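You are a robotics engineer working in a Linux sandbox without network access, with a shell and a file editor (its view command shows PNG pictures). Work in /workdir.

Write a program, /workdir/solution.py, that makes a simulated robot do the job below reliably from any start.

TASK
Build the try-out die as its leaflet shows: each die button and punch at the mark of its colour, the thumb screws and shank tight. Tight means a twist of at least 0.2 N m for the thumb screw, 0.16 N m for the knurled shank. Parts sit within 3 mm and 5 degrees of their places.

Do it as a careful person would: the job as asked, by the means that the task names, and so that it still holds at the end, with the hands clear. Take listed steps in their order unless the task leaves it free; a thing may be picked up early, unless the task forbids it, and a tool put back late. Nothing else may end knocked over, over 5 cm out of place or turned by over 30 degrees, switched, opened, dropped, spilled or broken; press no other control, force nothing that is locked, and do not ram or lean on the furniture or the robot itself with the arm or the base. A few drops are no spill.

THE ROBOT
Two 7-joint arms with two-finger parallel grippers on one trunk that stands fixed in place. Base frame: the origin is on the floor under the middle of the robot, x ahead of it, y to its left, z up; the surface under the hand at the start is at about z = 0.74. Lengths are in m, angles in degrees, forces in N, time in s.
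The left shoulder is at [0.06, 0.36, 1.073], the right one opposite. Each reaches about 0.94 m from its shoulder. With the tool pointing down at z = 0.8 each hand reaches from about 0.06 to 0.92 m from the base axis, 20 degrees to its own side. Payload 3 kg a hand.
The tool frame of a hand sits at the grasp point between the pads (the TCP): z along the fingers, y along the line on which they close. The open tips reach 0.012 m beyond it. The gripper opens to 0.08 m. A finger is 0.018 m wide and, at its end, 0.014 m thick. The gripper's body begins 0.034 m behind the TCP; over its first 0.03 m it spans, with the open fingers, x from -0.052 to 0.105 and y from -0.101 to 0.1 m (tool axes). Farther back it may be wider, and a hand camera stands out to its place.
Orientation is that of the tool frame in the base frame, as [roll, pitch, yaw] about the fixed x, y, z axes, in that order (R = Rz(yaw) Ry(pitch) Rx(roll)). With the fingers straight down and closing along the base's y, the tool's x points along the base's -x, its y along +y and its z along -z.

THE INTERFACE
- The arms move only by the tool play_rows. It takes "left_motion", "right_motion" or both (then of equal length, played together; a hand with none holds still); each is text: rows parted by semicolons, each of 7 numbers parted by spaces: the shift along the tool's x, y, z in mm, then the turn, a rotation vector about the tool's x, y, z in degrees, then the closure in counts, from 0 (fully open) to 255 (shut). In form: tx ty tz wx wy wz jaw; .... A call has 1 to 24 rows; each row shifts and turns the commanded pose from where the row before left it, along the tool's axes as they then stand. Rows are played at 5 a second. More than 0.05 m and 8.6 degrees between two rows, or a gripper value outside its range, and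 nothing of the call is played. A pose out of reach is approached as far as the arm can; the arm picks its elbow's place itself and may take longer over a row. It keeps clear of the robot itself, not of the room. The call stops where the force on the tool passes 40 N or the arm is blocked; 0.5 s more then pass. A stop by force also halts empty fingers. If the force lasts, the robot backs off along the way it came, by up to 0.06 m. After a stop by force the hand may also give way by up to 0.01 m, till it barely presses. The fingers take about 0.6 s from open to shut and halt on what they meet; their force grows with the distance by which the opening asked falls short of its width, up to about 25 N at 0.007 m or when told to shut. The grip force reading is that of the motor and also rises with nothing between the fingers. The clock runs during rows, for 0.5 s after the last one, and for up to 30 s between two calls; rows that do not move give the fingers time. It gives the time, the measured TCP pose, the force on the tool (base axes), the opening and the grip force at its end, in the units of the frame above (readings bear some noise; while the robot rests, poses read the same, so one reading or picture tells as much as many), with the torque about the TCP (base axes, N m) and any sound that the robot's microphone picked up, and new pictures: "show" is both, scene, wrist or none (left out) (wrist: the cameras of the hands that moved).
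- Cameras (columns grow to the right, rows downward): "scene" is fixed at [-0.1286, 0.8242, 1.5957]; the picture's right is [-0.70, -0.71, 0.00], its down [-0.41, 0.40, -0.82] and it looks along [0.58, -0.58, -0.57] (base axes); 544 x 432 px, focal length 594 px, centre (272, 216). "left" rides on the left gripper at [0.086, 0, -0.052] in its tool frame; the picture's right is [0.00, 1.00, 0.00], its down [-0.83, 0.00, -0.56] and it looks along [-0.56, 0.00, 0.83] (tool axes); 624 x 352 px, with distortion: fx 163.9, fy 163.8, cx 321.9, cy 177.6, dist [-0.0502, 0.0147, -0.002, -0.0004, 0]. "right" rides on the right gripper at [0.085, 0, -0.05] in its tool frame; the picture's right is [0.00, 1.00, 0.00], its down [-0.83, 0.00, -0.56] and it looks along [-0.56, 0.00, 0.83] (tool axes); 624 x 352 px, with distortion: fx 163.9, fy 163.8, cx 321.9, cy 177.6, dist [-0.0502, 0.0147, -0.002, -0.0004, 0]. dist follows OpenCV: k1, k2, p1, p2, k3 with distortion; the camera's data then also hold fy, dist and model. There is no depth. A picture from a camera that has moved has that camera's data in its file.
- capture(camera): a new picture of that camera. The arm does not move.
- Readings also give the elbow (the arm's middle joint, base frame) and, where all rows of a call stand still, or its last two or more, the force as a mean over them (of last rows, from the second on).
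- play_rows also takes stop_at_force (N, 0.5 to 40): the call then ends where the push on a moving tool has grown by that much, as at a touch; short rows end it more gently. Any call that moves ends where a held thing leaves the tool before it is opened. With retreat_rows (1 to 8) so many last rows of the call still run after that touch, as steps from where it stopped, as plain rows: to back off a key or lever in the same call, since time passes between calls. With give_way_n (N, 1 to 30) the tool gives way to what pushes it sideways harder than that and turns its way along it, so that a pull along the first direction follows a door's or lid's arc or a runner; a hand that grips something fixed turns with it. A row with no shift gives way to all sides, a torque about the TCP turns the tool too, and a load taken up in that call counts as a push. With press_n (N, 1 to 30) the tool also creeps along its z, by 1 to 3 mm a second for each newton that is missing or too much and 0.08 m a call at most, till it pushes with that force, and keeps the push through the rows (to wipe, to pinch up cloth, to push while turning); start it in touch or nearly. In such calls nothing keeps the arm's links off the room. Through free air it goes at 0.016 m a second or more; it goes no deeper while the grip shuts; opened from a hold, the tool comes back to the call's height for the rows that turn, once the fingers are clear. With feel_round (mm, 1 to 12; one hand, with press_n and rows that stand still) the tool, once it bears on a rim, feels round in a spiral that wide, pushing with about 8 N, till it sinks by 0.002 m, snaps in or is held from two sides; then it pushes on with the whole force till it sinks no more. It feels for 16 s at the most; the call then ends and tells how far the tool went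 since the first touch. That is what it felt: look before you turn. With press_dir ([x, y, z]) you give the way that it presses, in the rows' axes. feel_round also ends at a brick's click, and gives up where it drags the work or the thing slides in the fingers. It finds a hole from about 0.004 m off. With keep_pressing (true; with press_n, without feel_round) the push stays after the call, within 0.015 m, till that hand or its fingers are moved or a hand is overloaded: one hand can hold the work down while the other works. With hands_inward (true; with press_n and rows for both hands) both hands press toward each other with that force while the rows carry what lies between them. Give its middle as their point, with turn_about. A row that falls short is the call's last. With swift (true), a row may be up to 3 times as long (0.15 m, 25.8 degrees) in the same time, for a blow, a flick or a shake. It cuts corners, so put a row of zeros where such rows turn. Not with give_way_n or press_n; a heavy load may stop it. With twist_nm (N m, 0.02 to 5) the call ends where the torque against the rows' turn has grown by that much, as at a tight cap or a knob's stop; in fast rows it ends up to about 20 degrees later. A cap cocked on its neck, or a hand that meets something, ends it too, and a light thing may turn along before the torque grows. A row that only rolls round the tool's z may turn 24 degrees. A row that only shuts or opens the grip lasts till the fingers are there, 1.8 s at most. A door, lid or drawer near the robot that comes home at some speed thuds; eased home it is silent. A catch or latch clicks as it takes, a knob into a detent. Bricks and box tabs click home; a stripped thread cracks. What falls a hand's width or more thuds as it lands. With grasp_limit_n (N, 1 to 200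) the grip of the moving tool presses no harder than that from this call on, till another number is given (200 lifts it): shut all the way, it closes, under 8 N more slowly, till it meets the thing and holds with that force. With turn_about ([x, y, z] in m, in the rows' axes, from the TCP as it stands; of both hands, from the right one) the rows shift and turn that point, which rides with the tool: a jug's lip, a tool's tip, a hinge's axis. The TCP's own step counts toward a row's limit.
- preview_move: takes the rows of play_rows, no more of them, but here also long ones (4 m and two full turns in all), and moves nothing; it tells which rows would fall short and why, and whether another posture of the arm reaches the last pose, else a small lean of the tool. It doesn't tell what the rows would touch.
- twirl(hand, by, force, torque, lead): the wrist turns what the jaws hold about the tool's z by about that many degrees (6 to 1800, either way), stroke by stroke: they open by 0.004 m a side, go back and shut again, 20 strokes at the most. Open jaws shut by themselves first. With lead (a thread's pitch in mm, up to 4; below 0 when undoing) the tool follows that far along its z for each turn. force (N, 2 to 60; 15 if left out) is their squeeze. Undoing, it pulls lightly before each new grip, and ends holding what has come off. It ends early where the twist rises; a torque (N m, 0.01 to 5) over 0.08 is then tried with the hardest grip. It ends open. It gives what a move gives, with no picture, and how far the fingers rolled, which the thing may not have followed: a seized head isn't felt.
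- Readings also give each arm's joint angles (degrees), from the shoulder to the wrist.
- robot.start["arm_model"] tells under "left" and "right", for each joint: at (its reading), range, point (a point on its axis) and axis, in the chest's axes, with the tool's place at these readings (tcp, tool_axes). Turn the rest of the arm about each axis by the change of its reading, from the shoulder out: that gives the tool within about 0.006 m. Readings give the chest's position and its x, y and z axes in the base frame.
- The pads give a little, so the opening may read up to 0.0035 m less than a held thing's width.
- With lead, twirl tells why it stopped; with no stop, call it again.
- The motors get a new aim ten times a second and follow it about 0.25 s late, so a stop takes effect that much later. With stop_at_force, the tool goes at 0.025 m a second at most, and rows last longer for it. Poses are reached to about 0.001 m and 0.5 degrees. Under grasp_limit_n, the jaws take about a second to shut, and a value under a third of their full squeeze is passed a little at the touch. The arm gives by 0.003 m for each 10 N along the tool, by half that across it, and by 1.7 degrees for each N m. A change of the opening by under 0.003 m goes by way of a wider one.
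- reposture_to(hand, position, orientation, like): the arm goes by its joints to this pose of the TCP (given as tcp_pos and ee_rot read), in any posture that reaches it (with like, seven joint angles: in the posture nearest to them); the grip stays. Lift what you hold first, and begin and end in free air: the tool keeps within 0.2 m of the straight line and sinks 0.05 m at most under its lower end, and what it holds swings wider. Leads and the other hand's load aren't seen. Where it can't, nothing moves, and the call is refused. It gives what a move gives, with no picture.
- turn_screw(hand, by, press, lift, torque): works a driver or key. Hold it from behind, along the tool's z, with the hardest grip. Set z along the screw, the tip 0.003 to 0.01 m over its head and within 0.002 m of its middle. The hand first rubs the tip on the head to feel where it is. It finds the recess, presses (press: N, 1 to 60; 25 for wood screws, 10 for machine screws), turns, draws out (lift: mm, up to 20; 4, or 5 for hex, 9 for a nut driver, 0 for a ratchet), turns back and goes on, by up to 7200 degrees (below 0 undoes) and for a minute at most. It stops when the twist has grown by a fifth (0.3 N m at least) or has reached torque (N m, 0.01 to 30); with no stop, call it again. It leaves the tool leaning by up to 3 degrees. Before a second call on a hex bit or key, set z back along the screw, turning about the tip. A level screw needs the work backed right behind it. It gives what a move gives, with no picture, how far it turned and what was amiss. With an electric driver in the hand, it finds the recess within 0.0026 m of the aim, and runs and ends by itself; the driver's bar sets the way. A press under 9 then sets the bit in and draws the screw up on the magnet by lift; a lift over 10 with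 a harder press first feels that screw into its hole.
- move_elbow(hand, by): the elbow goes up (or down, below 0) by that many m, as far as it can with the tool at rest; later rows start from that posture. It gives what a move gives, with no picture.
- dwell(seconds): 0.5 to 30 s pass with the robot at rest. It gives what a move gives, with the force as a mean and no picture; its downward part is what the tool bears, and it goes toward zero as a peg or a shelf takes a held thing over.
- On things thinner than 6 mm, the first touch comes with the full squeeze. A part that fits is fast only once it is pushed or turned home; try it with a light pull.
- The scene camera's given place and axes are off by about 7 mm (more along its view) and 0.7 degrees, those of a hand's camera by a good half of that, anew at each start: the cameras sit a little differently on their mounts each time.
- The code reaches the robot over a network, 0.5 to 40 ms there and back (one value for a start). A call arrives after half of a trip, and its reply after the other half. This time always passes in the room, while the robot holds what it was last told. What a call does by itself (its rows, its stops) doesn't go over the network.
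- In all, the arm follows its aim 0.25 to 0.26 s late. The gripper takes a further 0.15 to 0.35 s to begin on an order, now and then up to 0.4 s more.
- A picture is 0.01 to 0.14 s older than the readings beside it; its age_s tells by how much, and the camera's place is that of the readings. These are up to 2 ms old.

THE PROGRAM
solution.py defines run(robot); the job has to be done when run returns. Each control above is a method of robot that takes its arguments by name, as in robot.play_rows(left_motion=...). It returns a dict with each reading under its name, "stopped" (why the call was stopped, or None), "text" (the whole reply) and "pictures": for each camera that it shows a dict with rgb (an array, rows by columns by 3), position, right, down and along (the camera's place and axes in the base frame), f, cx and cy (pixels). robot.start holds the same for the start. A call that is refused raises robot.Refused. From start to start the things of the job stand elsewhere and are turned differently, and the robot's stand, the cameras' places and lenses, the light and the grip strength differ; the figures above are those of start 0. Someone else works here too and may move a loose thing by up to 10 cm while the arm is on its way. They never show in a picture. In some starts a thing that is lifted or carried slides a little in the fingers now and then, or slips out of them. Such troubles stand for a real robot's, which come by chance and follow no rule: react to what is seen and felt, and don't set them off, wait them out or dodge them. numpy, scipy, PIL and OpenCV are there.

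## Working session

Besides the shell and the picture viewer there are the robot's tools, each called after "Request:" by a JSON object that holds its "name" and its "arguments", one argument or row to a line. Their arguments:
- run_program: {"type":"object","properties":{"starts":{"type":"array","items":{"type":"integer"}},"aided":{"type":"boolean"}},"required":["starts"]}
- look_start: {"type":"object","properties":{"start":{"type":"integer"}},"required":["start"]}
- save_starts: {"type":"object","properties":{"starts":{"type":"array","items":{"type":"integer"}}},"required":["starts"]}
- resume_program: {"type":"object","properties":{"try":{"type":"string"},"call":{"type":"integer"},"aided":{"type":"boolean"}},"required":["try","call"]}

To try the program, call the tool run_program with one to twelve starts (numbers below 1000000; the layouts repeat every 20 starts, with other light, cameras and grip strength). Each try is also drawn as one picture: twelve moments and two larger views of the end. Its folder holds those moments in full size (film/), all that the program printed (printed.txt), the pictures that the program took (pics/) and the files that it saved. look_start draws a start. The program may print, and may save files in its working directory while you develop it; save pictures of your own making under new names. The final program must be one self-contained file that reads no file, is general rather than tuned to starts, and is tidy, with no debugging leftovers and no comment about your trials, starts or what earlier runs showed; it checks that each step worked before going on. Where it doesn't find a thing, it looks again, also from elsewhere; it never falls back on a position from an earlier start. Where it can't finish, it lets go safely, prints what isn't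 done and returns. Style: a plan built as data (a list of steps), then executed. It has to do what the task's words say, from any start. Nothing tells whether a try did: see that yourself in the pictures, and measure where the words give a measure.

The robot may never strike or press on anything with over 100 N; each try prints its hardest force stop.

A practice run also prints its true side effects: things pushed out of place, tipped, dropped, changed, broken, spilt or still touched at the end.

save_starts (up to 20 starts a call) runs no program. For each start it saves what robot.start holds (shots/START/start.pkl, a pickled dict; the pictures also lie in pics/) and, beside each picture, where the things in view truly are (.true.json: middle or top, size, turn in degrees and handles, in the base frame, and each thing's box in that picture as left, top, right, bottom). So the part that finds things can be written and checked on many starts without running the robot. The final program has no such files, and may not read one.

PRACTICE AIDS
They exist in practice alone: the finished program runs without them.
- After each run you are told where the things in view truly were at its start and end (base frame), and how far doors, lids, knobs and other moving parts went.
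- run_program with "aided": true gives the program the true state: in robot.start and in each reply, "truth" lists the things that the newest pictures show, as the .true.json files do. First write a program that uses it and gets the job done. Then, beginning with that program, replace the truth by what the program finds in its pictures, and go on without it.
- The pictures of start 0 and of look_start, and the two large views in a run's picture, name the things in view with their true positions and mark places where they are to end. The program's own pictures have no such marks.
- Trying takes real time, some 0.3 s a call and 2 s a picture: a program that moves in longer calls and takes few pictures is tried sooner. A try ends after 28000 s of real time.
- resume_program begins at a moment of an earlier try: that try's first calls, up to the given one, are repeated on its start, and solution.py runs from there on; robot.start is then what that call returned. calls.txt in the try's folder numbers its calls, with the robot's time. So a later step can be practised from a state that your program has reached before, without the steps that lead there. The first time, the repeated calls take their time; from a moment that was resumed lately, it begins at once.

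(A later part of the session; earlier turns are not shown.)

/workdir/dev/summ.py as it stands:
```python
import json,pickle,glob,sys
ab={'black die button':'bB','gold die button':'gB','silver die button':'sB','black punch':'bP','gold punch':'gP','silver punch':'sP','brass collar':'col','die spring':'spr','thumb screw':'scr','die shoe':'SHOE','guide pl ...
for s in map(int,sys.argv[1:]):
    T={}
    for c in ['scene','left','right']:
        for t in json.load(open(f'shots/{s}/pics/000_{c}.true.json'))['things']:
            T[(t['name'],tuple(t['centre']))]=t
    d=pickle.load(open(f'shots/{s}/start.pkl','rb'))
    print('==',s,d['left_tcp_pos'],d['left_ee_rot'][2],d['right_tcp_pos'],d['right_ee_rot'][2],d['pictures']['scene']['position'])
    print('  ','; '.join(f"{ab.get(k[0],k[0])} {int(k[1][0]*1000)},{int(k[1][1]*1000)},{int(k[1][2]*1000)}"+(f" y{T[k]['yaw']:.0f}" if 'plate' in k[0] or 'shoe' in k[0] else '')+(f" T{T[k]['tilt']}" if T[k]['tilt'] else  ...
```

```bash
cd /workdir; ls; ls dev src runs; cat src/10_geometry.py
```

```text
dev
pics
runs
shots
solution.py
src
start0
view
dev:
arm0.py
ba.py
ba2.py
e1.py
e2.py
e3.py
e4.py
e5.py
e6.py
e7.py
e8.py
exp_common.py
lib0.py
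m1.py
m2.py
m3.py
m4.py
m5.py
meas.py
mk.sh
mont.py
summ.py

runs:
002_start0
003_start0
004_start0
005_start0
006_start0
007_start0
008_start0
009_start0
010_start0

src:
10_geometry.py
import itertools

import cv2
import numpy as np
from scipy import ndimage
from scipy.spatial.transform import Rotation

MM = 0.001
UP = np.array([0.0, 0.0, 1.0])


# ------------------------------------------------------------------ geometry

def frame(position=(0, 0, 0), axes=None):
    """A pose as a 4 x 4 matrix."""
    pose = np.eye(4)
    pose[:3, 3] = position
    if axes is not None:
        pose[:3, :3] = axes
    return pose


def turn(axis, degrees):
    """A pose that only turns, about "x", "y" or "z"."""
    i, j = {"x": (1, 2), "y": (2, 0), "z": (0, 1)}[axis]
    cos, sin = np.cos(np.radians(degrees)), np.sin(np.radians(degrees))
    pose = np.eye(4)
    pose[i, i], pose[i, j], pose[j, i], pose[j, j] = cos, -sin, sin, cos
    return pose


def inverse(pose):
    return frame(-pose[:3, :3].T @ pose[:3, 3], pose[:3, :3].T)


def apply(pose, points):
    return np.asarray(points) @ pose[:3, :3].T + pose[:3, 3]


def shifted(pose, by):
    return frame(pose[:3, 3] + by, pose[:3, :3])


def nudged(pose, step):
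    """The pose shifted by step[:3] and turned in place by step[3:], both in base axes."""
    return frame(pose[:3, 3] + step[:3], cv2.Rodrigues(np.asarray(step[3:], float))[0] @ pose[:3, :3])


def step_between(start, end):
    """The step for which nudged(start, step) is end."""
    rotation = Rotation.from_matrix(end[:3, :3] @ start[:3, :3].T)
    return np.r_[end[:3, 3] - start[:3, 3], rotation.as_rotvec()]


def norm(vectors):
    return np.sqrt(np.sum(np.square(vectors), axis=-1))


def unit(vectors):
    return vectors / np.maximum(norm(vectors), 1e-12)[..., None]


def heading(vector):
    return np.degrees(np.arctan2(vector[1], vector[0]))


def angle_between(a, b):
    return np.degrees(np.arccos(np.clip(unit(a) @ unit(b), -1, 1)))


def wrapped(degrees, period=360):
    return (degrees + period / 2) % period - period / 2


def line_samples(a, b, spacing, count=None):
    """Points inside a segment, each with its direction."""
    a, b = np.array(a, float), np.array(b, float)
    count = count or max(1, round(norm(b - a) / spacing))
    points = a + np.outer((np.arange(count) + 0.5) / count, b - a)
    return np.c_[points, np.tile(unit(b - a), (count, 1))]


def circle_samples(x, y, z, radius, count=20):
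    """Points on a level circle, each with its tangent."""
    a = np.arange(count) * 2 * np.pi / count
    return np.c_[x + radius * np.cos(a), y + radius * np.sin(a), z + 0 * a, -np.sin(a), np.cos(a), 0 * a]


class Shape:
    """A rigid body of boxes and upright cylinders, with hole rims and marks on it. Given in mm.

    boxes and marks: (x0, x1, y0, y1, z0, z1); rounds: (x, y, z0, z1, radius); rims: (x, y, z, radius).
    """

    def __init__(self, boxes=(), rounds=(), rims=(), marks=(), spacing=4.0):
        self.boxes = np.reshape(boxes, (-1, 3, 2)) * MM
        self.rounds = np.reshape(rounds, (-1, 5)) * MM
        self.spacing = spacing * MM
        edges = [circle_samples(*rim) for rim in np.reshape(rims, (-1, 4)) * MM]
        edges += [circle_samples(x, y, z, r) for x, y, z0, z1, r in self.rounds for z in (z0, z1)]
        for box in [*self.boxes, *(np.reshape(marks, (-1, 3, 2)) * MM)]:
            for a, b in itertools.combinations(sorted(set(itertools.product(*box))), 2):
                if np.count_nonzero(np.subtract(a, b)) == 1:
                    edges.append(line_samples(a, b, self.spacing))
        self.edges = np.vstack(edges)
        low, high = self.edges[:, :3].min(0), self.edges[:, :3].max(0)
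        self.middle, self.size, self.reach = (low + high) / 2, high - low, norm(high - low) / 2

    def hit(self, eye, rays, grow=0.0):
        """At which multiple of each ray from the eye the body is first met (inf: never)."""
        rays = np.where(np.abs(rays) < 1e-9, 1e-9, rays)
        first = np.full(len(rays), np.inf)
        for box in self.boxes:
            a, b = (box[:, 0] - grow - eye) / rays, (box[:, 1] + grow - eye) / rays
            enter, leave = np.minimum(a, b).max(1), np.maximum(a, b).min(1)
            first = np.where((enter < leave) & (leave > 0), np.minimum(first, enter), first)
        flat = rays[:, 0] ** 2 + rays[:, 1] ** 2
        for x, y, z0, z1, radius in self.rounds:
            off = eye[:2] - (x, y)
            near = -(rays[:, :2] @ off) / flat
            half = np.sqrt(np.maximum(near ** 2 - (off @ off - (radius + grow) ** 2) / flat, 0))
            a, b = (z0 - grow - eye[2]) / rays[:, 2], (z1 + grow - eye[2]) / rays[:, 2]
            enter, leave = np.maximum(near - half, np.minimum(a, b)), np.minimum(near + half, np.maximum(a, b))
            first = np.where((enter < leave) & (leave > 0), np.minimum(first, enter), first)
        return first

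    def distance(self, points):
        """The distance of each point from the body, below 0 inside."""
        gaps = [np.maximum(box[:, 0] - points, points - box[:, 1]) for box in self.boxes]
        gaps += [np.stack([norm(points[..., :2] - (x, y)) - radius,
                           np.maximum(z0 - points[..., 2], points[..., 2] - z1)], -1)
                 for x, y, z0, z1, radius in self.rounds]
        return np.min([norm(np.maximum(gap, 0)) + np.minimum(gap.max(-1), 0) for gap in gaps], axis=0)

    def outline(self, eye):
        """The edge points, with tangents, that an eye at this place can see."""
        samples = [self.edges]
        for x, y, z0, z1, radius in self.rounds:
            off = eye[:2] - (x, y)
            if norm(off) > 1.5 * radius:
                for side in (-1, 1):
                    a = np.arctan2(off[1], off[0]) + side * np.arccos(radius / norm(off))
                    foot = (x + radius * np.cos(a), y + radius * np.sin(a))
                    samples.append(line_samples((*foot, z0), (*foot, z1), self.spacing))
        samples = np.vstack(samples)
        return samples[self.hit(eye, samples[:, :3] - eye, -0.05 * MM) > 1]


class Body:
    """A shape at a pose in the base frame."""

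    def __init__(self, shape, pose):
        self.shape, self.pose = shape, pose

    @property
    def middle(self):
        return apply(self.pose, self.shape.middle)

    def hit(self, eye, rays, grow=0.0):
        first = np.full(len(rays), np.inf)
        to_middle = self.middle - eye
        near = to_middle @ to_middle - (unit(rays) @ to_middle) ** 2 < (self.shape.reach + 2 * abs(grow)) ** 2
        if near.any():
            first[near] = self.shape.hit(apply(inverse(self.pose), eye), rays[near] @ self.pose[:3, :3], grow)
        return first

    def distance(self, points):
        return self.shape.distance(apply(inverse(self.pose), points))

    def outline(self, eye):
        samples = self.shape.outline(apply(inverse(self.pose), eye))
        return apply(self.pose, samples[:, :3]), samples[:, 3:] @ self.pose[:3, :3].T
```

```bash
cd /workdir; cat dev/meas.py; cat dev/arm0.py; cat dev/exp_common.py; cat dev/e8.py; cat dev/mk.sh
```

```text
exec(open('/workdir/src/10_geometry.py').read())
import pickle,glob
GAMMA=1.0
class Cam:
    def __init__(s): s.mount=np.eye(4)
def finger_shape(w):
    w=w*500
    return Shape(boxes=[(-11,11,w-2,w+17,-12,13),(-11,11,-w-17,-w+2,-12,13),(-13,13,w,w+30,-40,-8),(-13,13,-w-30,-w,-40,-8),(-34,34,-105,105,-100,-34)])
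class View:
    def __init__(s,f,cam,hand,use_tcp=False):
        d=pickle.load(open(f,'rb'));p=d['pic'];s.p=p;s.cam=cam;s.name=f;s.truth=d['truth']
        s.rgb=(p['rgb'].astype('f')/255)**GAMMA;s.rgb/=np.median(s.rgb[:220])
        s.given=frame(p['position'],Rotation.from_matrix(np.stack([p['right'],p['down'],p['along']],1)).as_matrix())
        s.tool=frame(d['read'][hand+'_tcp_pos'],Rotation.from_euler('xyz',d['read'][hand+'_ee_rot'],degrees=True).as_matrix())
        if use_tcp: s.given=s.tool@frame([0.0849,0.0003,-0.0506],Rotation.from_euler('xyz',[-34.22,-0.04,90.09],degrees=True).as_matrix())
        s.hand=Body(finger_shape(d['read'][hand+'_grip_width']),s.tool)
    @property
    def pose(s): return s.given@s.cam.mount
    def project(s,X):
        p=s.p;d=apply(inverse(s.pose),X);z=np.maximum(d[...,2],1e-3);x=d[...,0]/z;y=d[...,1]/z
        k1,k2,p1,p2,k3=p['dist'];r2=x*x+y*y;k=1+k1*r2+k2*r2*r2
        df,dx,dy=getattr(s.cam,'intr',(0,0,0))
        return np.stack([(x*k+2*p1*x*y+p2*(r2+2*x*x))*(p['f']+df)+p['cx']+dx,(y*k+p1*(r2+2*y*y)+2*p2*x*y)*(p['fy']+df)+p['cy']+dy],-1)
    def sample(s,uv,im=None):
        return cv2.remap(s.rgb if im is None else im,uv[...,0].astype('f'),uv[...,1].astype('f'),cv2.INTER_CUBIC)
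    def ray(s,u,v):
        p=s.p;K=np.array([[p['f'],0,p['cx']],[0,p['fy'],p['cy']],[0,0,1]])
        x,y=cv2.undistortPoints(np.array([[[u,v]]],float),K,p['dist'])[0,0];return s.pose[:3,3],s.pose[:3,:3]@[x,y,1]
def matches(v,body,others,L):
    eye=v.pose[:3,3];X,T=body.outline(eye);uv=v.project(X)
    ok=(uv[:,0]>60)&(uv[:,0]<580)&(uv[:,1]>5)&(uv[:,1]<340)
    for o in [v.hand]+others:
        if o is not body: ok&=o.hit(eye,X-eye)>0.995
    X,T,uv=X[ok],T[ok],uv[ok]
    if len(X)==0: return X,uv,uv,np.zeros(0)
    t=unit(v.project(X+T*1e-4)-uv);n=np.c_[-t[:,1],t[:,0]]
    s=np.arange(-L-1,L+1.01,0.5);prof=v.sample(uv[:,None]+s[None,:,None]*n[:,None])
    g=norm(prof[:,2:]-prof[:,:-2]);s=s[1:-1]
    pk=(g[:,1:-1]>=g[:,2:])&(g[:,1:-1]>g[:,:-2]);k=np.argmax(pk*g[:,1:-1]*np.exp(-(s[1:-1]/L)**2),1)+1;i=np.arange(len(k))
    a,b,c=g[i,k-1],g[i,k],g[i,k+1];off=s[k]+0.25*(a-c)/np.minimum(a-2*b+c,-1e-9)
    w=pk[i,k-1]*b**2/(b**2+0.1**2)
    return X,n,uv+n*np.clip(off,-L-1,L+1)[:,None],w
def fit(bodies,sig,views,cams,Ls,verbose=True,intr=False):
    for L in Ls:
        N=6*len(bodies)+9*len(cams);H=np.diag(np.r_[np.concatenate([1/np.square(s) for s in sig]),np.tile(np.r_[[1e2]*3,[1e2]*3,[1e-3 if intr else 1e12]*3],len(cams))]);rhs=np.zeros(N);rs=[]
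        for v in views:
            for bi,b in enumerate(bodies):
                X,n,tg,w=matches(v,b,bodies,L)
                if not len(X): continue
                uv=v.project(X);r=((tg-uv)*n).sum(1)
                g=np.stack([((v.project(X+e*1e-5)-uv)*n).sum(1)/1e-5 for e in np.eye(3)],1)
                J=np.zeros((len(X),N));J[:,6*bi:6*bi+6]=np.c_[g,np.cross(X-b.pose[:3,3],g)]
                if v.cam in cams:
                    k=6*len(bodies)+9*cams.index(v.cam);gc=g@v.pose[:3,:3];J[:,k:k+6]=-np.c_[gc,np.cross(apply(inverse(v.pose),X),gc)]
                    J[:,k+6]=((uv-(322,178))*n).sum(1)/164;J[:,k+7:k+9]=n
                rs.append(r[w>0.5]);w=w/(1+(r/(0.25*L))**2)
                H+=J.T@(J*w[:,None]);rhs+=J.T@(w*r)
        x=np.linalg.solve(H,rhs)
        for bi,b in enumerate(bodies): b.pose=nudged(b.pose,x[6*bi:6*bi+6])
        for ci,c in enumerate(cams):
            k=6*len(bodies)+9*ci;c.mount=c.mount@nudged(np.eye(4),x[k:k+6]);c.intr=np.add(getattr(c,'intr',(0,0,0)),x[k+6:k+9])
    if verbose:
        print('med res',np.median(abs(np.concatenate(rs))).round(3),[ (b.pose[:3,3]*1000).round(2).tolist()+Rotation.from_matrix(b.pose[:3,:3]).as_euler('xyz',degrees=True).round(2).tolist() for b in bodies])
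        for c in cams: print('  mount',(step_between(np.eye(4),c.mount)*np.r_[[1000]*3,[57.3]*3]).round(2),np.round(c.intr,2))
def overlay(v,bodies,sc=3,box=None):
    im=np.clip(v.p['rgb'][...,::-1]/np.percentile(v.p['rgb'][:220],97),0,1)**0.75*255
    im=cv2.resize(im.astype('uint8'),None,fx=sc,fy=sc,interpolation=cv2.INTER_CUBIC);A=[]
    for b in bodies:
        X=matches(v,b,bodies,2)[0]
        for u in (v.project(X)+0.5)*sc-0.5: cv2.circle(im,(int(round(u[0])),int(round(u[1]))),1,(255,0,255),-1);A.append(u)
    if box: return im[box[1]*sc:box[3]*sc,box[0]*sc:box[2]*sc][::-1,::-1]
    return im[::-1,::-1]
def ortho(v,T,xr,yr,res=0.125,plane='xy',at=0):
    a,b=np.meshgrid(np.arange(*xr,res),np.arange(yr[1],yr[0],-res));c=a*0+at
    X=np.stack({'xy':[a,b,c],'xz':[a,c,b],'yz':[c,a,b]}[plane],-1)*MM
    im=v.sample(v.project(apply(T,X)))[...,::-1];im=(np.clip(im/np.percentile(im,99),0,1)**0.7*255).astype('uint8')
    for t in range(int(np.ceil(xr[0]/5))*5,int(xr[1]),5):
        u=int(round((t-xr[0])/res))
        for q in range(int(np.ceil(yr[0]/5))*5,int(yr[1]),5): cv2.circle(im,(u,int(round((yr[1]-q)/res))),1,(255,0,255) if t%10==0 and q%10==0 else (0,255,255),-1)
        if t%10==0: cv2.putText(im,str(t),(u-8,10),0,0.35,(0,0,255),1)
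    for q in range(int(np.ceil(yr[0]/10))*10,int(yr[1]),10): cv2.putText(im,str(q),(0,int((yr[1]-q)/res)+4),0,0.35,(0,0,255),1)
    return im
def grid(ims,cols):
    h=max(i.shape[0] for i in ims);w=max(i.shape[1] for i in ims)
    ims=[np.pad(i,((0,(h if cols>1 else i.shape[0])-i.shape[0]),(0,w-i.shape[1]),(0,0))) for i in ims]
    while len(ims)%cols: ims.append(ims[0]*0)
    return np.vstack([np.hstack(ims[i:i+cols]) for i in range(0,len(ims),cols)])
from scipy.spatial import cKDTree
def dimfit(makers,P,poses,sig,views,cams,Ls,intr=False,fixed=(),others=[]):
    keys=[k for k in P if k not in fixed];nb=len(makers)
    for L in Ls:
        bodies=[Body(m(P),p) for m,p in zip(makers,poses)]
        pert=[[Body(m({**P,k:P[k]+0.02}),p) for k in keys] for m,p in zip(makers,poses)]
        N=6*nb+9*len(cams)+len(keys);H=np.diag(np.r_[np.concatenate([1/np.square(s) for s in sig]),np.tile(np.r_[[1e2]*3,[1e2]*3,[1e-3 if intr else 1e12]*3],len(cams)),[0.1]*len(keys)]);rhs=np.zeros(N);rs=[]
        for v in views:
            for bi,b in enumerate(bodies):
                X,n,tg,w=matches(v,b,bodies+others,L)
                if not len(X): continue
                uv=v.project(X);r=((tg-uv)*n).sum(1)
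                g=np.stack([((v.project(X+e*1e-5)-uv)*n).sum(1)/1e-5 for e in np.eye(3)],1)
                J=np.zeros((len(X),N));J[:,6*bi:6*bi+6]=np.c_[g,np.cross(X-b.pose[:3,3],g)]
                if v.cam in cams:
                    k=6*nb+9*cams.index(v.cam);gc=g@v.pose[:3,:3];J[:,k:k+6]=-np.c_[gc,np.cross(apply(inverse(v.pose),X),gc)]
                    J[:,k+6]=((uv-(322,178))*n).sum(1)/164;J[:,k+7:k+9]=n
                for ki,pb in enumerate(pert[bi]):
                    if pb.shape.edges.shape==b.shape.edges.shape and np.array_equal(pb.shape.edges,b.shape.edges): continue
                    Y=pb.outline(v.pose[:3,3])[0];d,i=cKDTree(Y).query(X);J[:,N-len(keys)+ki]=((Y[i]-X)*g).sum(1)/0.02*(d<1e-4)
                rs.append(r[w>0.5]);w=w/(1+(r/(0.25*L))**2)
                H+=J.T@(J*w[:,None]);rhs+=J.T@(w*r)
        x=np.linalg.solve(H,rhs)
        for bi in range(nb): poses[bi]=nudged(poses[bi],x[6*bi:6*bi+6])
        for ci,c in enumerate(cams):
            k=6*nb+9*ci;c.mount=c.mount@nudged(np.eye(4),x[k:k+6]);c.intr=np.add(getattr(c,'intr',(0,0,0)),x[k+6:k+9])
        for ki,k in enumerate(keys): P[k]+=x[N-len(keys)+ki]
    print('med res',np.median(abs(np.concatenate(rs))).round(3),[ (p[:3,3]*1000).round(2).tolist()+Rotation.from_matrix(p[:3,:3]).as_euler('xyz',degrees=True).round(2).tolist() for p in poses])
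    print('  ',{k:round(float(v),2) for k,v in P.items()})
    for c in cams: print('  mount',(step_between(np.eye(4),c.mount)*np.r_[[1000]*3,[57.3]*3]).round(2),np.round(c.intr,2))
    return [Body(m(P),p) for m,p in zip(makers,poses)]
import pickle, time
np.set_printoptions(suppress=True)
DOWN = turn("y", 180)
def rows_between(start, end, step, degrees):
    whole = step_between(start, end)
    count = int(np.ceil(max(norm(whole[:3]) / step, np.degrees(norm(whole[3:])) / degrees, 1e-9)))
    return [nudged(start, whole * (i + 1) / count) for i in range(count)]
class Arm:
    def __init__(s, robot, name):
        s.robot, s.name = robot, name; s.take(robot.start); s.aim = s.pose; s.jaw = 0 if s.width>0.075 else 255; s.n=0
    def take(s, r):
        n=s.name; s.reply=r
        s.pose = frame(r[n+'_tcp_pos'], Rotation.from_euler('xyz', r[n+'_ee_rot'], degrees=True).as_matrix())
        s.force=np.array(r[n+'_wrist_force']); s.torque=np.array(r[n+'_wrist_torque']); s.width=r[n+'_grip_width']; s.joints=r[n+'_joint angles']
        return r
    def play(s, poses, **kw):
        for i in range(0,len(poses),24):
            rows=[]
            for p in poses[i:i+24]:
                d=step_between(np.eye(4), inverse(s.aim)@p); s.aim=p
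                rows.append(' '.join('%.3f'%x for x in np.r_[d[:3]*1000,np.degrees(d[3:])])+' %d'%s.jaw)
            r=s.take(s.robot.play_rows(**{s.name+'_motion':';'.join(rows)},**kw))
            if r['stopped'] or 'press_n' in kw or 'give_way_n' in kw: s.aim=s.pose; break
        return r
    def move(s,*targets,step=0.04,degrees=8,**kw):
        poses=[s.aim]
        for t in targets: poses+=rows_between(poses[-1],t,step,degrees)
        return s.play(poses[1:],**kw)
    def grip(s,width,**kw):
        s.jaw=int(round(255*(1-width/0.08))); return s.play([s.aim],**kw)
    def err(s,t): return (step_between(t,s.pose)*np.r_[[1000]*3,[57.3]*3]).round(1)
    def say(s,tag,t=None):
        r=s.reply
        extra=[l for l in r['text'].split('\n') if not l.startswith(('t:','left_','right_','chest','left joints','right joints'))]
        print(tag,'t',r['t'],s.err(t) if t is not None else (s.pose[:3,3]*1000).round(1),'F',s.force,'T',s.torque,'w',s.width,r[s.name+'_grasp_force'],[e.split('; the commanded')[0][:150] for e in extra] or '')
    def snap(s,name):
        s.take(s.robot.dwell(seconds=0.5)); r=s.robot.capture(camera=s.name)
        pickle.dump({'pic':r['pictures'][s.name],'truth':r.get('truth'),'read':{k:v for k,v in s.reply.items() if k not in('pictures','truth')}},open(name+'.pkl','wb'))
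        return r.get('truth')
    def home_in(s,t,n=4,dz=0.002,gain=1.0,log=False):
        s.move(shifted(t,UP*dz*n))
        out=[s.err(shifted(t,UP*dz*n))[:3]]
        for k in range(n,0,-1):
            d=step_between(s.pose,shifted(t,UP*dz*k))*gain; d[2]-=dz
            s.move(nudged(s.aim,d)); out.append(s.err(shifted(t,UP*dz*(k-1)))[:3])
        if log: print(*out,s.err(t)[3:],'aim-t',(step_between(t,s.aim)[:3]*1000).round(1))
def tool(x,y,z,yaw=0): return frame((x,y,z))@turn('z',yaw)@DOWN
GAMMA=2.2
def mk(v):
    c=Cam();c.mount=nudged(np.eye(4),np.r_[np.array(v[:3])*1e-3,np.radians(v[3:])]);return c
CAMS={'left':mk([-2.6,2.27,5.12,-.32,-.16,-.29]),'right':mk([1.85,-.55,-12.48,-.47,-.11,-.58])}
SHOE=Shape(boxes=[(-100,100,-40,40,0,22)],rounds=[(k*76,0,22,102.5,6) for k in(-1,1)],rims=[(k*25,0,22,8.9) for k in(-1,0,1)],marks=[(k*25-6,k*25+6,-33,-27,22.1,22.1) for k in(-1,0,1)])
class X:
    def __init__(s,robot):
        s.robot=robot; s.L,s.R=Arm(robot,'left'),Arm(robot,'right'); s.n=0; s.S=None
    def show(s,A,*keys,shoe=False):
        name='q%02d'%s.n; s.n+=1; tr=A.snap(name)
        if shoe:
            t=[t for t in tr if t['name']=='die shoe'][0]
            b=Body(SHOE,frame((*t['centre'][:2],.74))@turn('z',t['yaw']))
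            fit([b],[[1,1,1e-6,1e-6,1e-6,1]],[View(name+'.pkl',CAMS[A.name],A.name)],[],[2,1.5,1,1],False); s.S=b.pose
            print('    shoe',t['centre'],t['yaw'],(b.pose[:2,3]*1000).round(2),heading(b.pose[:,0]).round(2))
        for t in tr:
            if any(k in t['name'] for k in keys) and norm(np.array(t['centre'])-A.pose[:3,3])<0.15: print('   ',name,t['name'],'in shoe',(apply(inverse(s.S),t['centre'])*1000).round(1),'in tool',(apply(inverse(A.pose),t['centre'])*1000).round(1),t['yaw'],t['tilt'])
    def at(s,x,z,yaw,y=0): return s.S@frame((x*MM,y*MM,z*MM))@turn('z',yaw)@DOWN
    def pick(s,A,x,y,z,yaw,w,high=0.9):
        A.jaw=int(255*(1-w/.08)); A.move(shifted(A.aim,UP*(high-A.aim[2,3])),tool(x,y,high,yaw)); A.home_in(tool(x,y,z+0.012,yaw),n=1); A.home_in(tool(x,y,z,yaw),n=1); A.grip(0); A.say('grip',tool(x,y,z,yaw)); A.move(tool(x,y,high,yaw),step=0.02)
    def put(s,A,t,entry,w,key,rows=8,high=0.92,n=8,slide=0):
        A.move(shifted(t,UP*(high-t[2,3]))); A.home_in(shifted(t,UP*(entry+1.5)*MM),n=2); A.say('over',t)
        A.play([A.aim]*rows,press_n=n,give_way_n=1); A.say('  in',t)
        if slide: A.move(shifted(A.aim,UP*(t[2,3]-A.aim[2,3])),step=0.004,give_way_n=1,stop_at_force=10); A.say('  slid',t)
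        A.grip(w); A.say('  open',t); A.move(shifted(A.aim,UP*(high-A.aim[2,3])),step=0.015); s.show(A,key)
def run(robot):
    x=X(robot);L,R=x.L,x.R
    R.move(tool(.45,-.45,1.1))
    S=frame((.61305,-.1752,.74))@turn('z',69.05)
    p=apply(S,(.076,0,.085))
    L.move(tool(p[0],p[1],.92,-30)); L.grip(0.03); L.home_in(tool(*p,-30),n=1); L.grip(0)
    L.move(tool(.585,-.02,p[2],-30),step=0.006); L.move(nudged(L.aim,step_between(L.aim,L.pose)*0.7))
    L.grip(0.04); L.move(shifted(L.aim,UP*0.07)); L.move(tool(.59,-.1,.9,0)); x.show(L,shoe=True)
    x.pick(L,.6426,.2274,.768,-20,.036); x.put(L,x.at(-76,104-28,-90),28+16,.032,'collar',slide=1,rows=4)
    x.pick(L,.609,.351,.768,-20,.036); x.put(L,x.at(76,104-28,-90),28+16,.032,'collar',slide=1,rows=4)
    L.move(tool(.55,.3,.95))
    def plate(px,py,z,yaw,key):
        R.move(tool(.6,-.4,.92,0)); R.jaw=76; R.move(tool(px,py,.88,yaw)); R.home_in(tool(px,py,z+.02,yaw),n=1); R.home_in(tool(px,py,z,yaw),n=1); R.grip(0); R.say('grip')
        R.move(shifted(R.aim,UP*0.012),step=0.002); x.show(R,key); R.say('rest')
        R.move(shifted(R.aim,UP*0.1),step=0.01); R.move(tool(.6,-.3,.89,0),step=0.02,degrees=6)
    plate(.7575,-.4428,.770,-90,'guide')
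    R.move(x.at(0,135,0),step=0.02,degrees=6); x.show(R,'guide',shoe=True)
    x.put(R,x.at(0,38+8+12,0),104-38-12,.05,'guide',slide=1,rows=5,high=0.88)
    R.move(tool(.6,-.4,.92,0))
    L.move(tool(.59,-.1,.9,0)); x.show(L,shoe=True)
    x.pick(L,.6675,.0065,.771,-20,.034); x.put(L,x.at(-76,48+31,-90),104-48,.032,'spring',slide=1,rows=4,high=.9)
    x.pick(L,.768,.145,.773,-75,.030); x.put(L,x.at(76,48+33,-90),104-48,.032,'spring',slide=1,rows=4,high=.9)
    L.move(tool(.55,.3,.95))
    plate(.6135,-.4421,.771,-90,'punch plate')
    R.move(x.at(0,135,180),step=0.02,degrees=6); x.show(R,'punch plate',shoe=True)
    x.put(R,x.at(0,78+9,180),104-78,.05,'punch plate',slide=1,rows=5,high=0.88)
    R.move(tool(.6,-.4,.92,0))
    L.move(tool(.59,-.1,.9,0)); x.show(L,shoe=True)
    x.pick(L,.7728,.2461,.74+56,-30,.026); x.put(L,x.at(-25,39+56+8,-170),51-8,.024,'gold punch',slide=1,rows=8,high=.91)
    x.pick(L,.7788,.1941,.74+56,-30,.026); x.put(L,x.at(0,39+56+8,-170),51-8,.024,'black punch',slide=1,rows=8,high=.91)
    x.pick(L,.7472,.3572,.752+56,0,.026); x.put(L,x.at(25,39+56+8,-170),51-8,.024,'silver punch',slide=1,rows=8,high=.91)
    L.move(tool(.55,.3,.95))
    plate(.6854,-.4427,.773,-90,'top plate')
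    R.move(tool(.55,-.15,1.0,0)); L.move(frame((.55,.0,.90))@turn('z',-90)@turn('y',-65)@DOWN); x.show(L); L.move(tool(.55,.3,.95))
    R.move(x.at(0,135,180),step=0.02,degrees=6); x.show(R,'top plate',shoe=True)
    x.put(R,x.at(0,90+11,180),9,.05,'top plate',rows=8,high=0.88)
    R.move(tool(.6,-.4,.92,0))
    L.move(tool(.59,-.1,.92,0)); x.show(L,shoe=True)
    for (px,py,pz),sx,z,key,entry,lead in (((.631,.148,.754+40),-48,82+40,'thumb',24,1.0),((.6705,.0842,.74+40),48,82+40,'thumb',24,1.0),((.6988,.1842,.752+35),0,106+35,'shank',10,1.25)):
        x.pick(L,px,py,pz,-60,.036); t=x.at(sx,z,-150)
        L.move(shifted(t,UP*0.05)); L.home_in(shifted(t,UP*(entry+1.5)*MM),n=2); L.say('over',t)
        L.play([L.aim]*12,press_n=6,give_way_n=1); L.say('  in',t); x.show(L,key)
        for k in range(5):
            r=L.take(robot.twirl(hand='left',by=1080,force=15,torque=0.3,lead=lead)); L.aim=L.pose; L.jaw=int(255*(1-L.width/.08)); print(r['text'].split('chest axes')[1][60:]); L.say('twirl',t); x.show(L,key)
            if r['stopped']: break
        L.move(shifted(L.aim,UP*0.05))
    x.show(L,'',shoe=True)
(cat src/10_geometry.py; tail -n +2 dev/meas.py; cat dev/arm0.py dev/exp_common.py $1) > solution.py
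```

```bash
cd /workdir; sed -e 's/\.74+56/.796/g; s/\.752+56/.808/; s/\.754+40/.794/; s/\.74+40/.78/; s/\.752+35/.787/' dev/e8.py > dev/e9.py; grep -n "796\|808\|794" dev/e9.py; python dev/summ.py 0; tail -n 60 runs/010_start0/printed.txt | cut -c1-220
```

```text
29:    x.pick(L,.7728,.2461,.796,-30,.026); x.put(L,x.at(-25,39+56+8,-170),51-8,.024,'gold punch',slide=1,rows=8,high=.91)
30:    x.pick(L,.7788,.1941,.796,-30,.026); x.put(L,x.at(0,39+56+8,-170),51-8,.024,'black punch',slide=1,rows=8,high=.91)
31:    x.pick(L,.7472,.3572,.808,0,.026); x.put(L,x.at(25,39+56+8,-170),51-8,.024,'silver punch',slide=1,rows=8,high=.91)
39:    for (px,py,pz),sx,z,key,entry,lead in (((.631,.148,.794),-48,82+40,'thumb',24,1.0),((.6705,.0842,.78),48,82+40,'thumb',24,1.0),((.6988,.1842,.787),0,106+35,'shank',10,1.25)):
== 0 [0.5002, 0.3057, 1.1201] -180.0 [0.5886, -0.1913, 1.1008] 180.0 [-0.1286  0.8242  1.5957]
   bB 570,338,762; bP 779,194,769; col 609,351,760; col 643,227,760; SHOE 613,-175,792 y69; spr 668,6,755; spr 768,145,755; gB 528,245,750; gP 773,246,769; GP 757,-443,767 y-90; PP 613,-442,768 y-90; sB 572,263,762; sP 747,357,782 T2; scr 631,148,775; scr 671,84,761; TP 685,-443,775 y-90
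over t 176.0 [ 0.6 -0.2 27.8 -0.1  0.1  0.1] F [ 0.4 -0.2 -5.9] T [ 0.   -0.02  0.01] w 0.04 25.1 
  in t 177.5 [ 0.4 -0.1 14.3 -0.1 -0.1 -0.2] F [-0.1  1.5 -6.2] T [ 0.01  0.   -0.04] w 0.04 25.0 
  slid t 178.8 [ 0.4  0.1  3.9  0.3 -0.2 -0.2] F [-0.5  0.9  2.9] T [ 0.15  0.06 -0.05] w 0.0399 24.5 
  open t 180.6 [ 0.2 -0.1  3.9  0.3 -0.1 -0.2] F [-0.8  0.3 -0.8] T [-0.03 -0.03  0.01] w 0.0501 0.0 
    q11 punch plate in shoe [-0.4 -0.9 84. ] in tool [-0.8 -0.6 52.2] -87.0 0
    shoe [0.59, -0.102, 0.792] 93.0 [ 590.26 -102.13] 93.14
grip t 334.5 [   -99.4     17.5 -55364.1     -0.5     -4.9     -0.3] F [1.  0.6 0.1] T [0.   0.   0.01] w 0.0 19.5 ['stops so far: 1, the hardest at 40 N']
over t 346.5 [ 0.1 -0.2 44.4  0.2  0.   0.4] F [-0.6  0.3 -0.3] T [ 0.02  0.   -0.01] w 0.0 0.0 ['stops so far: 2, the hardest at 46 N']
  in t 348.6 [-0.  -0.2 17.1  0.2  0.   0.4] F [-0.3 -0.3  0.1] T [ 0.02  0.01 -0.03] w 0.0 0.0 ['stops so far: 2, the hardest at 46 N']
  slid t 350.1 [0.7 0.1 0.6 0.2 0.  0.4] F [ 0.2  0.4 -0.1] T [-0.03  0.    0.02] w 0.0 0.0 ['stops so far: 2, the hardest at 46 N']
  open t 351.4 [ 0.6 -0.1  0.5  0.  -0.2  0.4] F [0.  0.2 0.1] T [ 0.    0.   -0.02] w 0.024 0.0 ['stops so far: 2, the hardest at 46 N']
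grip t 406.1 [   -62.5     11.4 -55463.6     -0.2      1.      -0.1] F [-0.5 -0.3  0.1] T [0.01 0.   0.02] w 0.0 19.7 ['stops so far: 5, the hardest at 56 N']
over t 416.1 [ 0.6 -0.8 45.4 -0.1 -0.   0.1] F [-0.9 -0.7  0.1] T [-0.01 -0.01  0.  ] w 0.0 0.1 ['stops so far: 6, the hardest at 56 N']
  in t 418.2 [ 1.1 -0.6 18.1 -0.1 -0.1  0.1] F [-0.9 -0.1 -0.4] T [ 0.   -0.01  0.02] w 0.0 0.0 ['stops so far: 6, the hardest at 56 N']
  slid t 419.7 [ 0.9 -0.9  0.5 -0.1 -0.1  0.1] F [-0.4 -1.3  0.7] T [-0.02  0.02 -0.01] w 0.0 0.0 ['stops so far: 6, the hardest at 56 N']
  open t 420.8 [ 0.9 -0.9  0.5 -0.1 -0.1  0.1] F [-0.6  0.1 -0.3] T [-0.03  0.   -0.01] w 0.0243 0.0 ['stops so far: 6, the hardest at 56 N']
grip t 568.2 [   -70.      -2.9 -55365.8     -0.2     -6.1     -0.3] F [-0.2 -0.2 -0.2] T [-0.03  0.    0.02] w 0.0 19.4 ['stops so far: 7, the hardest at 56 N']
over t 580.5 [ 0.4 -0.9 44.5  0.1 -0.2  0.1] F [ 0.1 -0.3 -0.1] T [-0.02 -0.01  0.03] w 0.0 0.0 ['stops so far: 8, the hardest at 56 N']
  in t 582.8 [ 0.1 -1.  18.4 -0.2  0.1  0.1] F [ 0.  -0.4 -0.6] T [ 0.07 -0.04 -0.01] w 0.0 0.1 ['stops so far: 8, the hardest at 56 N']
  slid t 584.3 [ 0.2 -0.6 -0.6 -0.2  0.1  0.1] F [0.1 0.5 0.4] T [-0.04  0.01  0.01] w 0.0 0.1 ['stops so far: 8, the hardest at 56 N']
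  open t 585.5 [ 0.3 -0.6 -0.6 -0.2  0.1  0.1] F [0.6 0.5 0.3] T [ 0.02  0.04 -0.01] w 0.0239 0.0 ['stops so far: 8, the hardest at 56 N']
grip t 598.5 [ 686.2 -442.9  772.5] F [-0.4  0.1 -0.3] T [-0.04 -0.01  0.  ] w 0.0399 24.8 ['stops so far: 8, the hardest at 56 N']
    q16 top plate in shoe [-345.6  -76.9   47. ] in tool [ 0.3  0.1 -2.3] -90.0 0
rest t 601.4 [ 685.9 -443.3  784.7] F [-1.5 -0.2 -1.9] T [0.01 0.03 0.  ] w 0.0399 24.5 ['stops so far: 8, the hardest at 56 N']
    shoe [0.59, -0.102, 0.792] 93.0 [ 590.5  -101.57] 92.79
over t 622.8 [ 0.6 -0.9 10.8 -0.1 -0.  -0.1] F [-1.1  0.3  0.7] T [-0.04  0.06  0.  ] w 0.0 19.5 ['stops so far: 8, the hardest at 56 N']
  in t 625.0 [ 0.4 -0.9  1.1  0.3  0.   0.3] F [-1.2  0.1  8.2] T [-0.07  0.07  0.02] w 0.0 19.8 ['stops so far: 8, the hardest at 56 N']
  open t 626.5 [ 0.3 -1.   1.2  0.2  0.1  0.3] F [-0.1  0.1  0.1] T [-0.01  0.01  0.04] w 0.05 0.0 ['stops so far: 8, the hardest at 56 N']
    shoe [0.59, -0.102, 0.792] 93.0 [ 590.22 -101.9 ] 92.86
grip t 741.0 [   -44.2     15.7 -39336.7     -0.7     -2.       0.2] F [-1.2 -0.8  0.1] T [-0.02  0.01  0.02] w 0.0 19.8 ['stops so far: 9, the hardest at 56 N']
over t 752.9 [ 1.1  0.3 25.7  0.   0.1 -0.3] F [0.5 0.8 0.7] T [-0.01 -0.02  0.  ] w 0.0002 0.1 ['stops so far: 10, the hardest at 56 N']
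  in t 755.9 [ 1.1  0.1 -4.2  0.   0.1 -0.3] F [ 0.5  0.1 -0.5] T [0.   0.04 0.  ] w 0.0002 0.1 ['stops so far: 10, the hardest at 56 N']
so far: 10, the hardest at 56 N
fingers rolled: 0.0
strokes: 0
stopped: the jaws are shut, and hold nothing
twirl t 758.9 [ 1.1  0.1 -4.   0.   0.1 -0.3] F [ 0.  -0.2 -0.2] T [0.   0.01 0.01] w 0.0002 0.1 ['stops so far: 10, the hardest at 56 N', 'fingers rolled: 0.0', 'strokes: 0', 'stopped: the jaws are shut, and hold nothin
grip t 870.3 [   -48.1     17.9 -39366.1     -1.4     -3.9      0.1] F [-0.4 -0.1  0.5] T [-0.02  0.    0.01] w 0.0 19.8 ['stops so far: 11, the hardest at 56 N']
over t 882.2 [-0.5  0.4 25.7  0.2 -0.1  0.1] F [ 0.1  0.2 -0.7] T [0.03 0.04 0.  ] w 0.0001 0.1 ['stops so far: 12, the hardest at 56 N']
  in t 885.1 [-0.4  0.4 -5.   0.2 -0.1  0. ] F [ 0.2 -0.4 -0.8] T [ 0.   -0.01 -0.02] w 0.0001 0.1 ['stops so far: 12, the hardest at 56 N']
so far: 12, the hardest at 56 N
fingers rolled: 0.0
strokes: 0
stopped: the jaws are shut, and hold nothing
twirl t 888.1 [-0.4  0.4 -4.9  0.2 -0.1  0. ] F [-0.2 -0.7  0.3] T [-0.02 -0.01 -0.02] w 0.0001 0.0 ['stops so far: 12, the hardest at 56 N', 'fingers rolled: 0.0', 'strokes: 0', 'stopped: the jaws are shut, and hold not
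    q24 thumb screw in shoe [148.7 -27.2   9. ] in tool [ 72.8  73.7 108.5] -113.0 73
grip t 984.1 [   -39.       6.5 -34384.4     -1.1     -3.7      0.1] F [ 0.5 -0.8 -0.8] T [ 0.03  0.05 -0.04] w 0.0 19.8 ['stops so far: 13, the hardest at 56 N']
over t 995.6 [-0.6  0.2 11.6  0.2 -0.3  0.2] F [ 0.   0.5 -0.1] T [ 0.   -0.03  0.  ] w 0.0 0.1 ['stops so far: 14, the hardest at 56 N']
  in t 998.5 [ -0.1   0.2 -19.1   0.2  -0.3   0.2] F [-0.4 -0.3  0. ] T [-0.01 -0.01 -0.02] w 0.0 0.0 ['stops so far: 14, the hardest at 56 N']
so far: 14, the hardest at 56 N
fingers rolled: 0.0
strokes: 0
stopped: the jaws are shut, and hold nothing
twirl t 1001.6 [ -0.1   0.1 -18.8   0.2  -0.3   0.2] F [ 0.6 -0.1  0.2] T [0. 0. 0.] w 0.0 0.0 ['stops so far: 14, the hardest at 56 N', 'fingers rolled: 0.0', 'strokes: 0', 'stopped: the jaws are shut, and hold nothing'
    shoe [0.59, -0.102, 0.792] 93.0 [ 590.31 -101.97] 92.83
    q27 die shoe in shoe [-0.   0.3 52. ] in tool [ -0.6  -1.9 121. ] 93.0 0
    q27 die spring in shoe [-76.2  -0.9  63. ] in tool [-67.  -39.1 109.7] 158.0 0
    q27 die spring in shoe [76.  -0.5 63. ] in tool [ 64.7  37.2 110.3] 162.0 0
    q27 guide plate in shoe [-0.   0.3 43. ] in tool [ -0.6  -1.9 130. ] 93.0 0
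    q27 punch plate in shoe [-0.   0.3 84. ] in tool [-0.6 -1.6 89. ] -87.0 0
```

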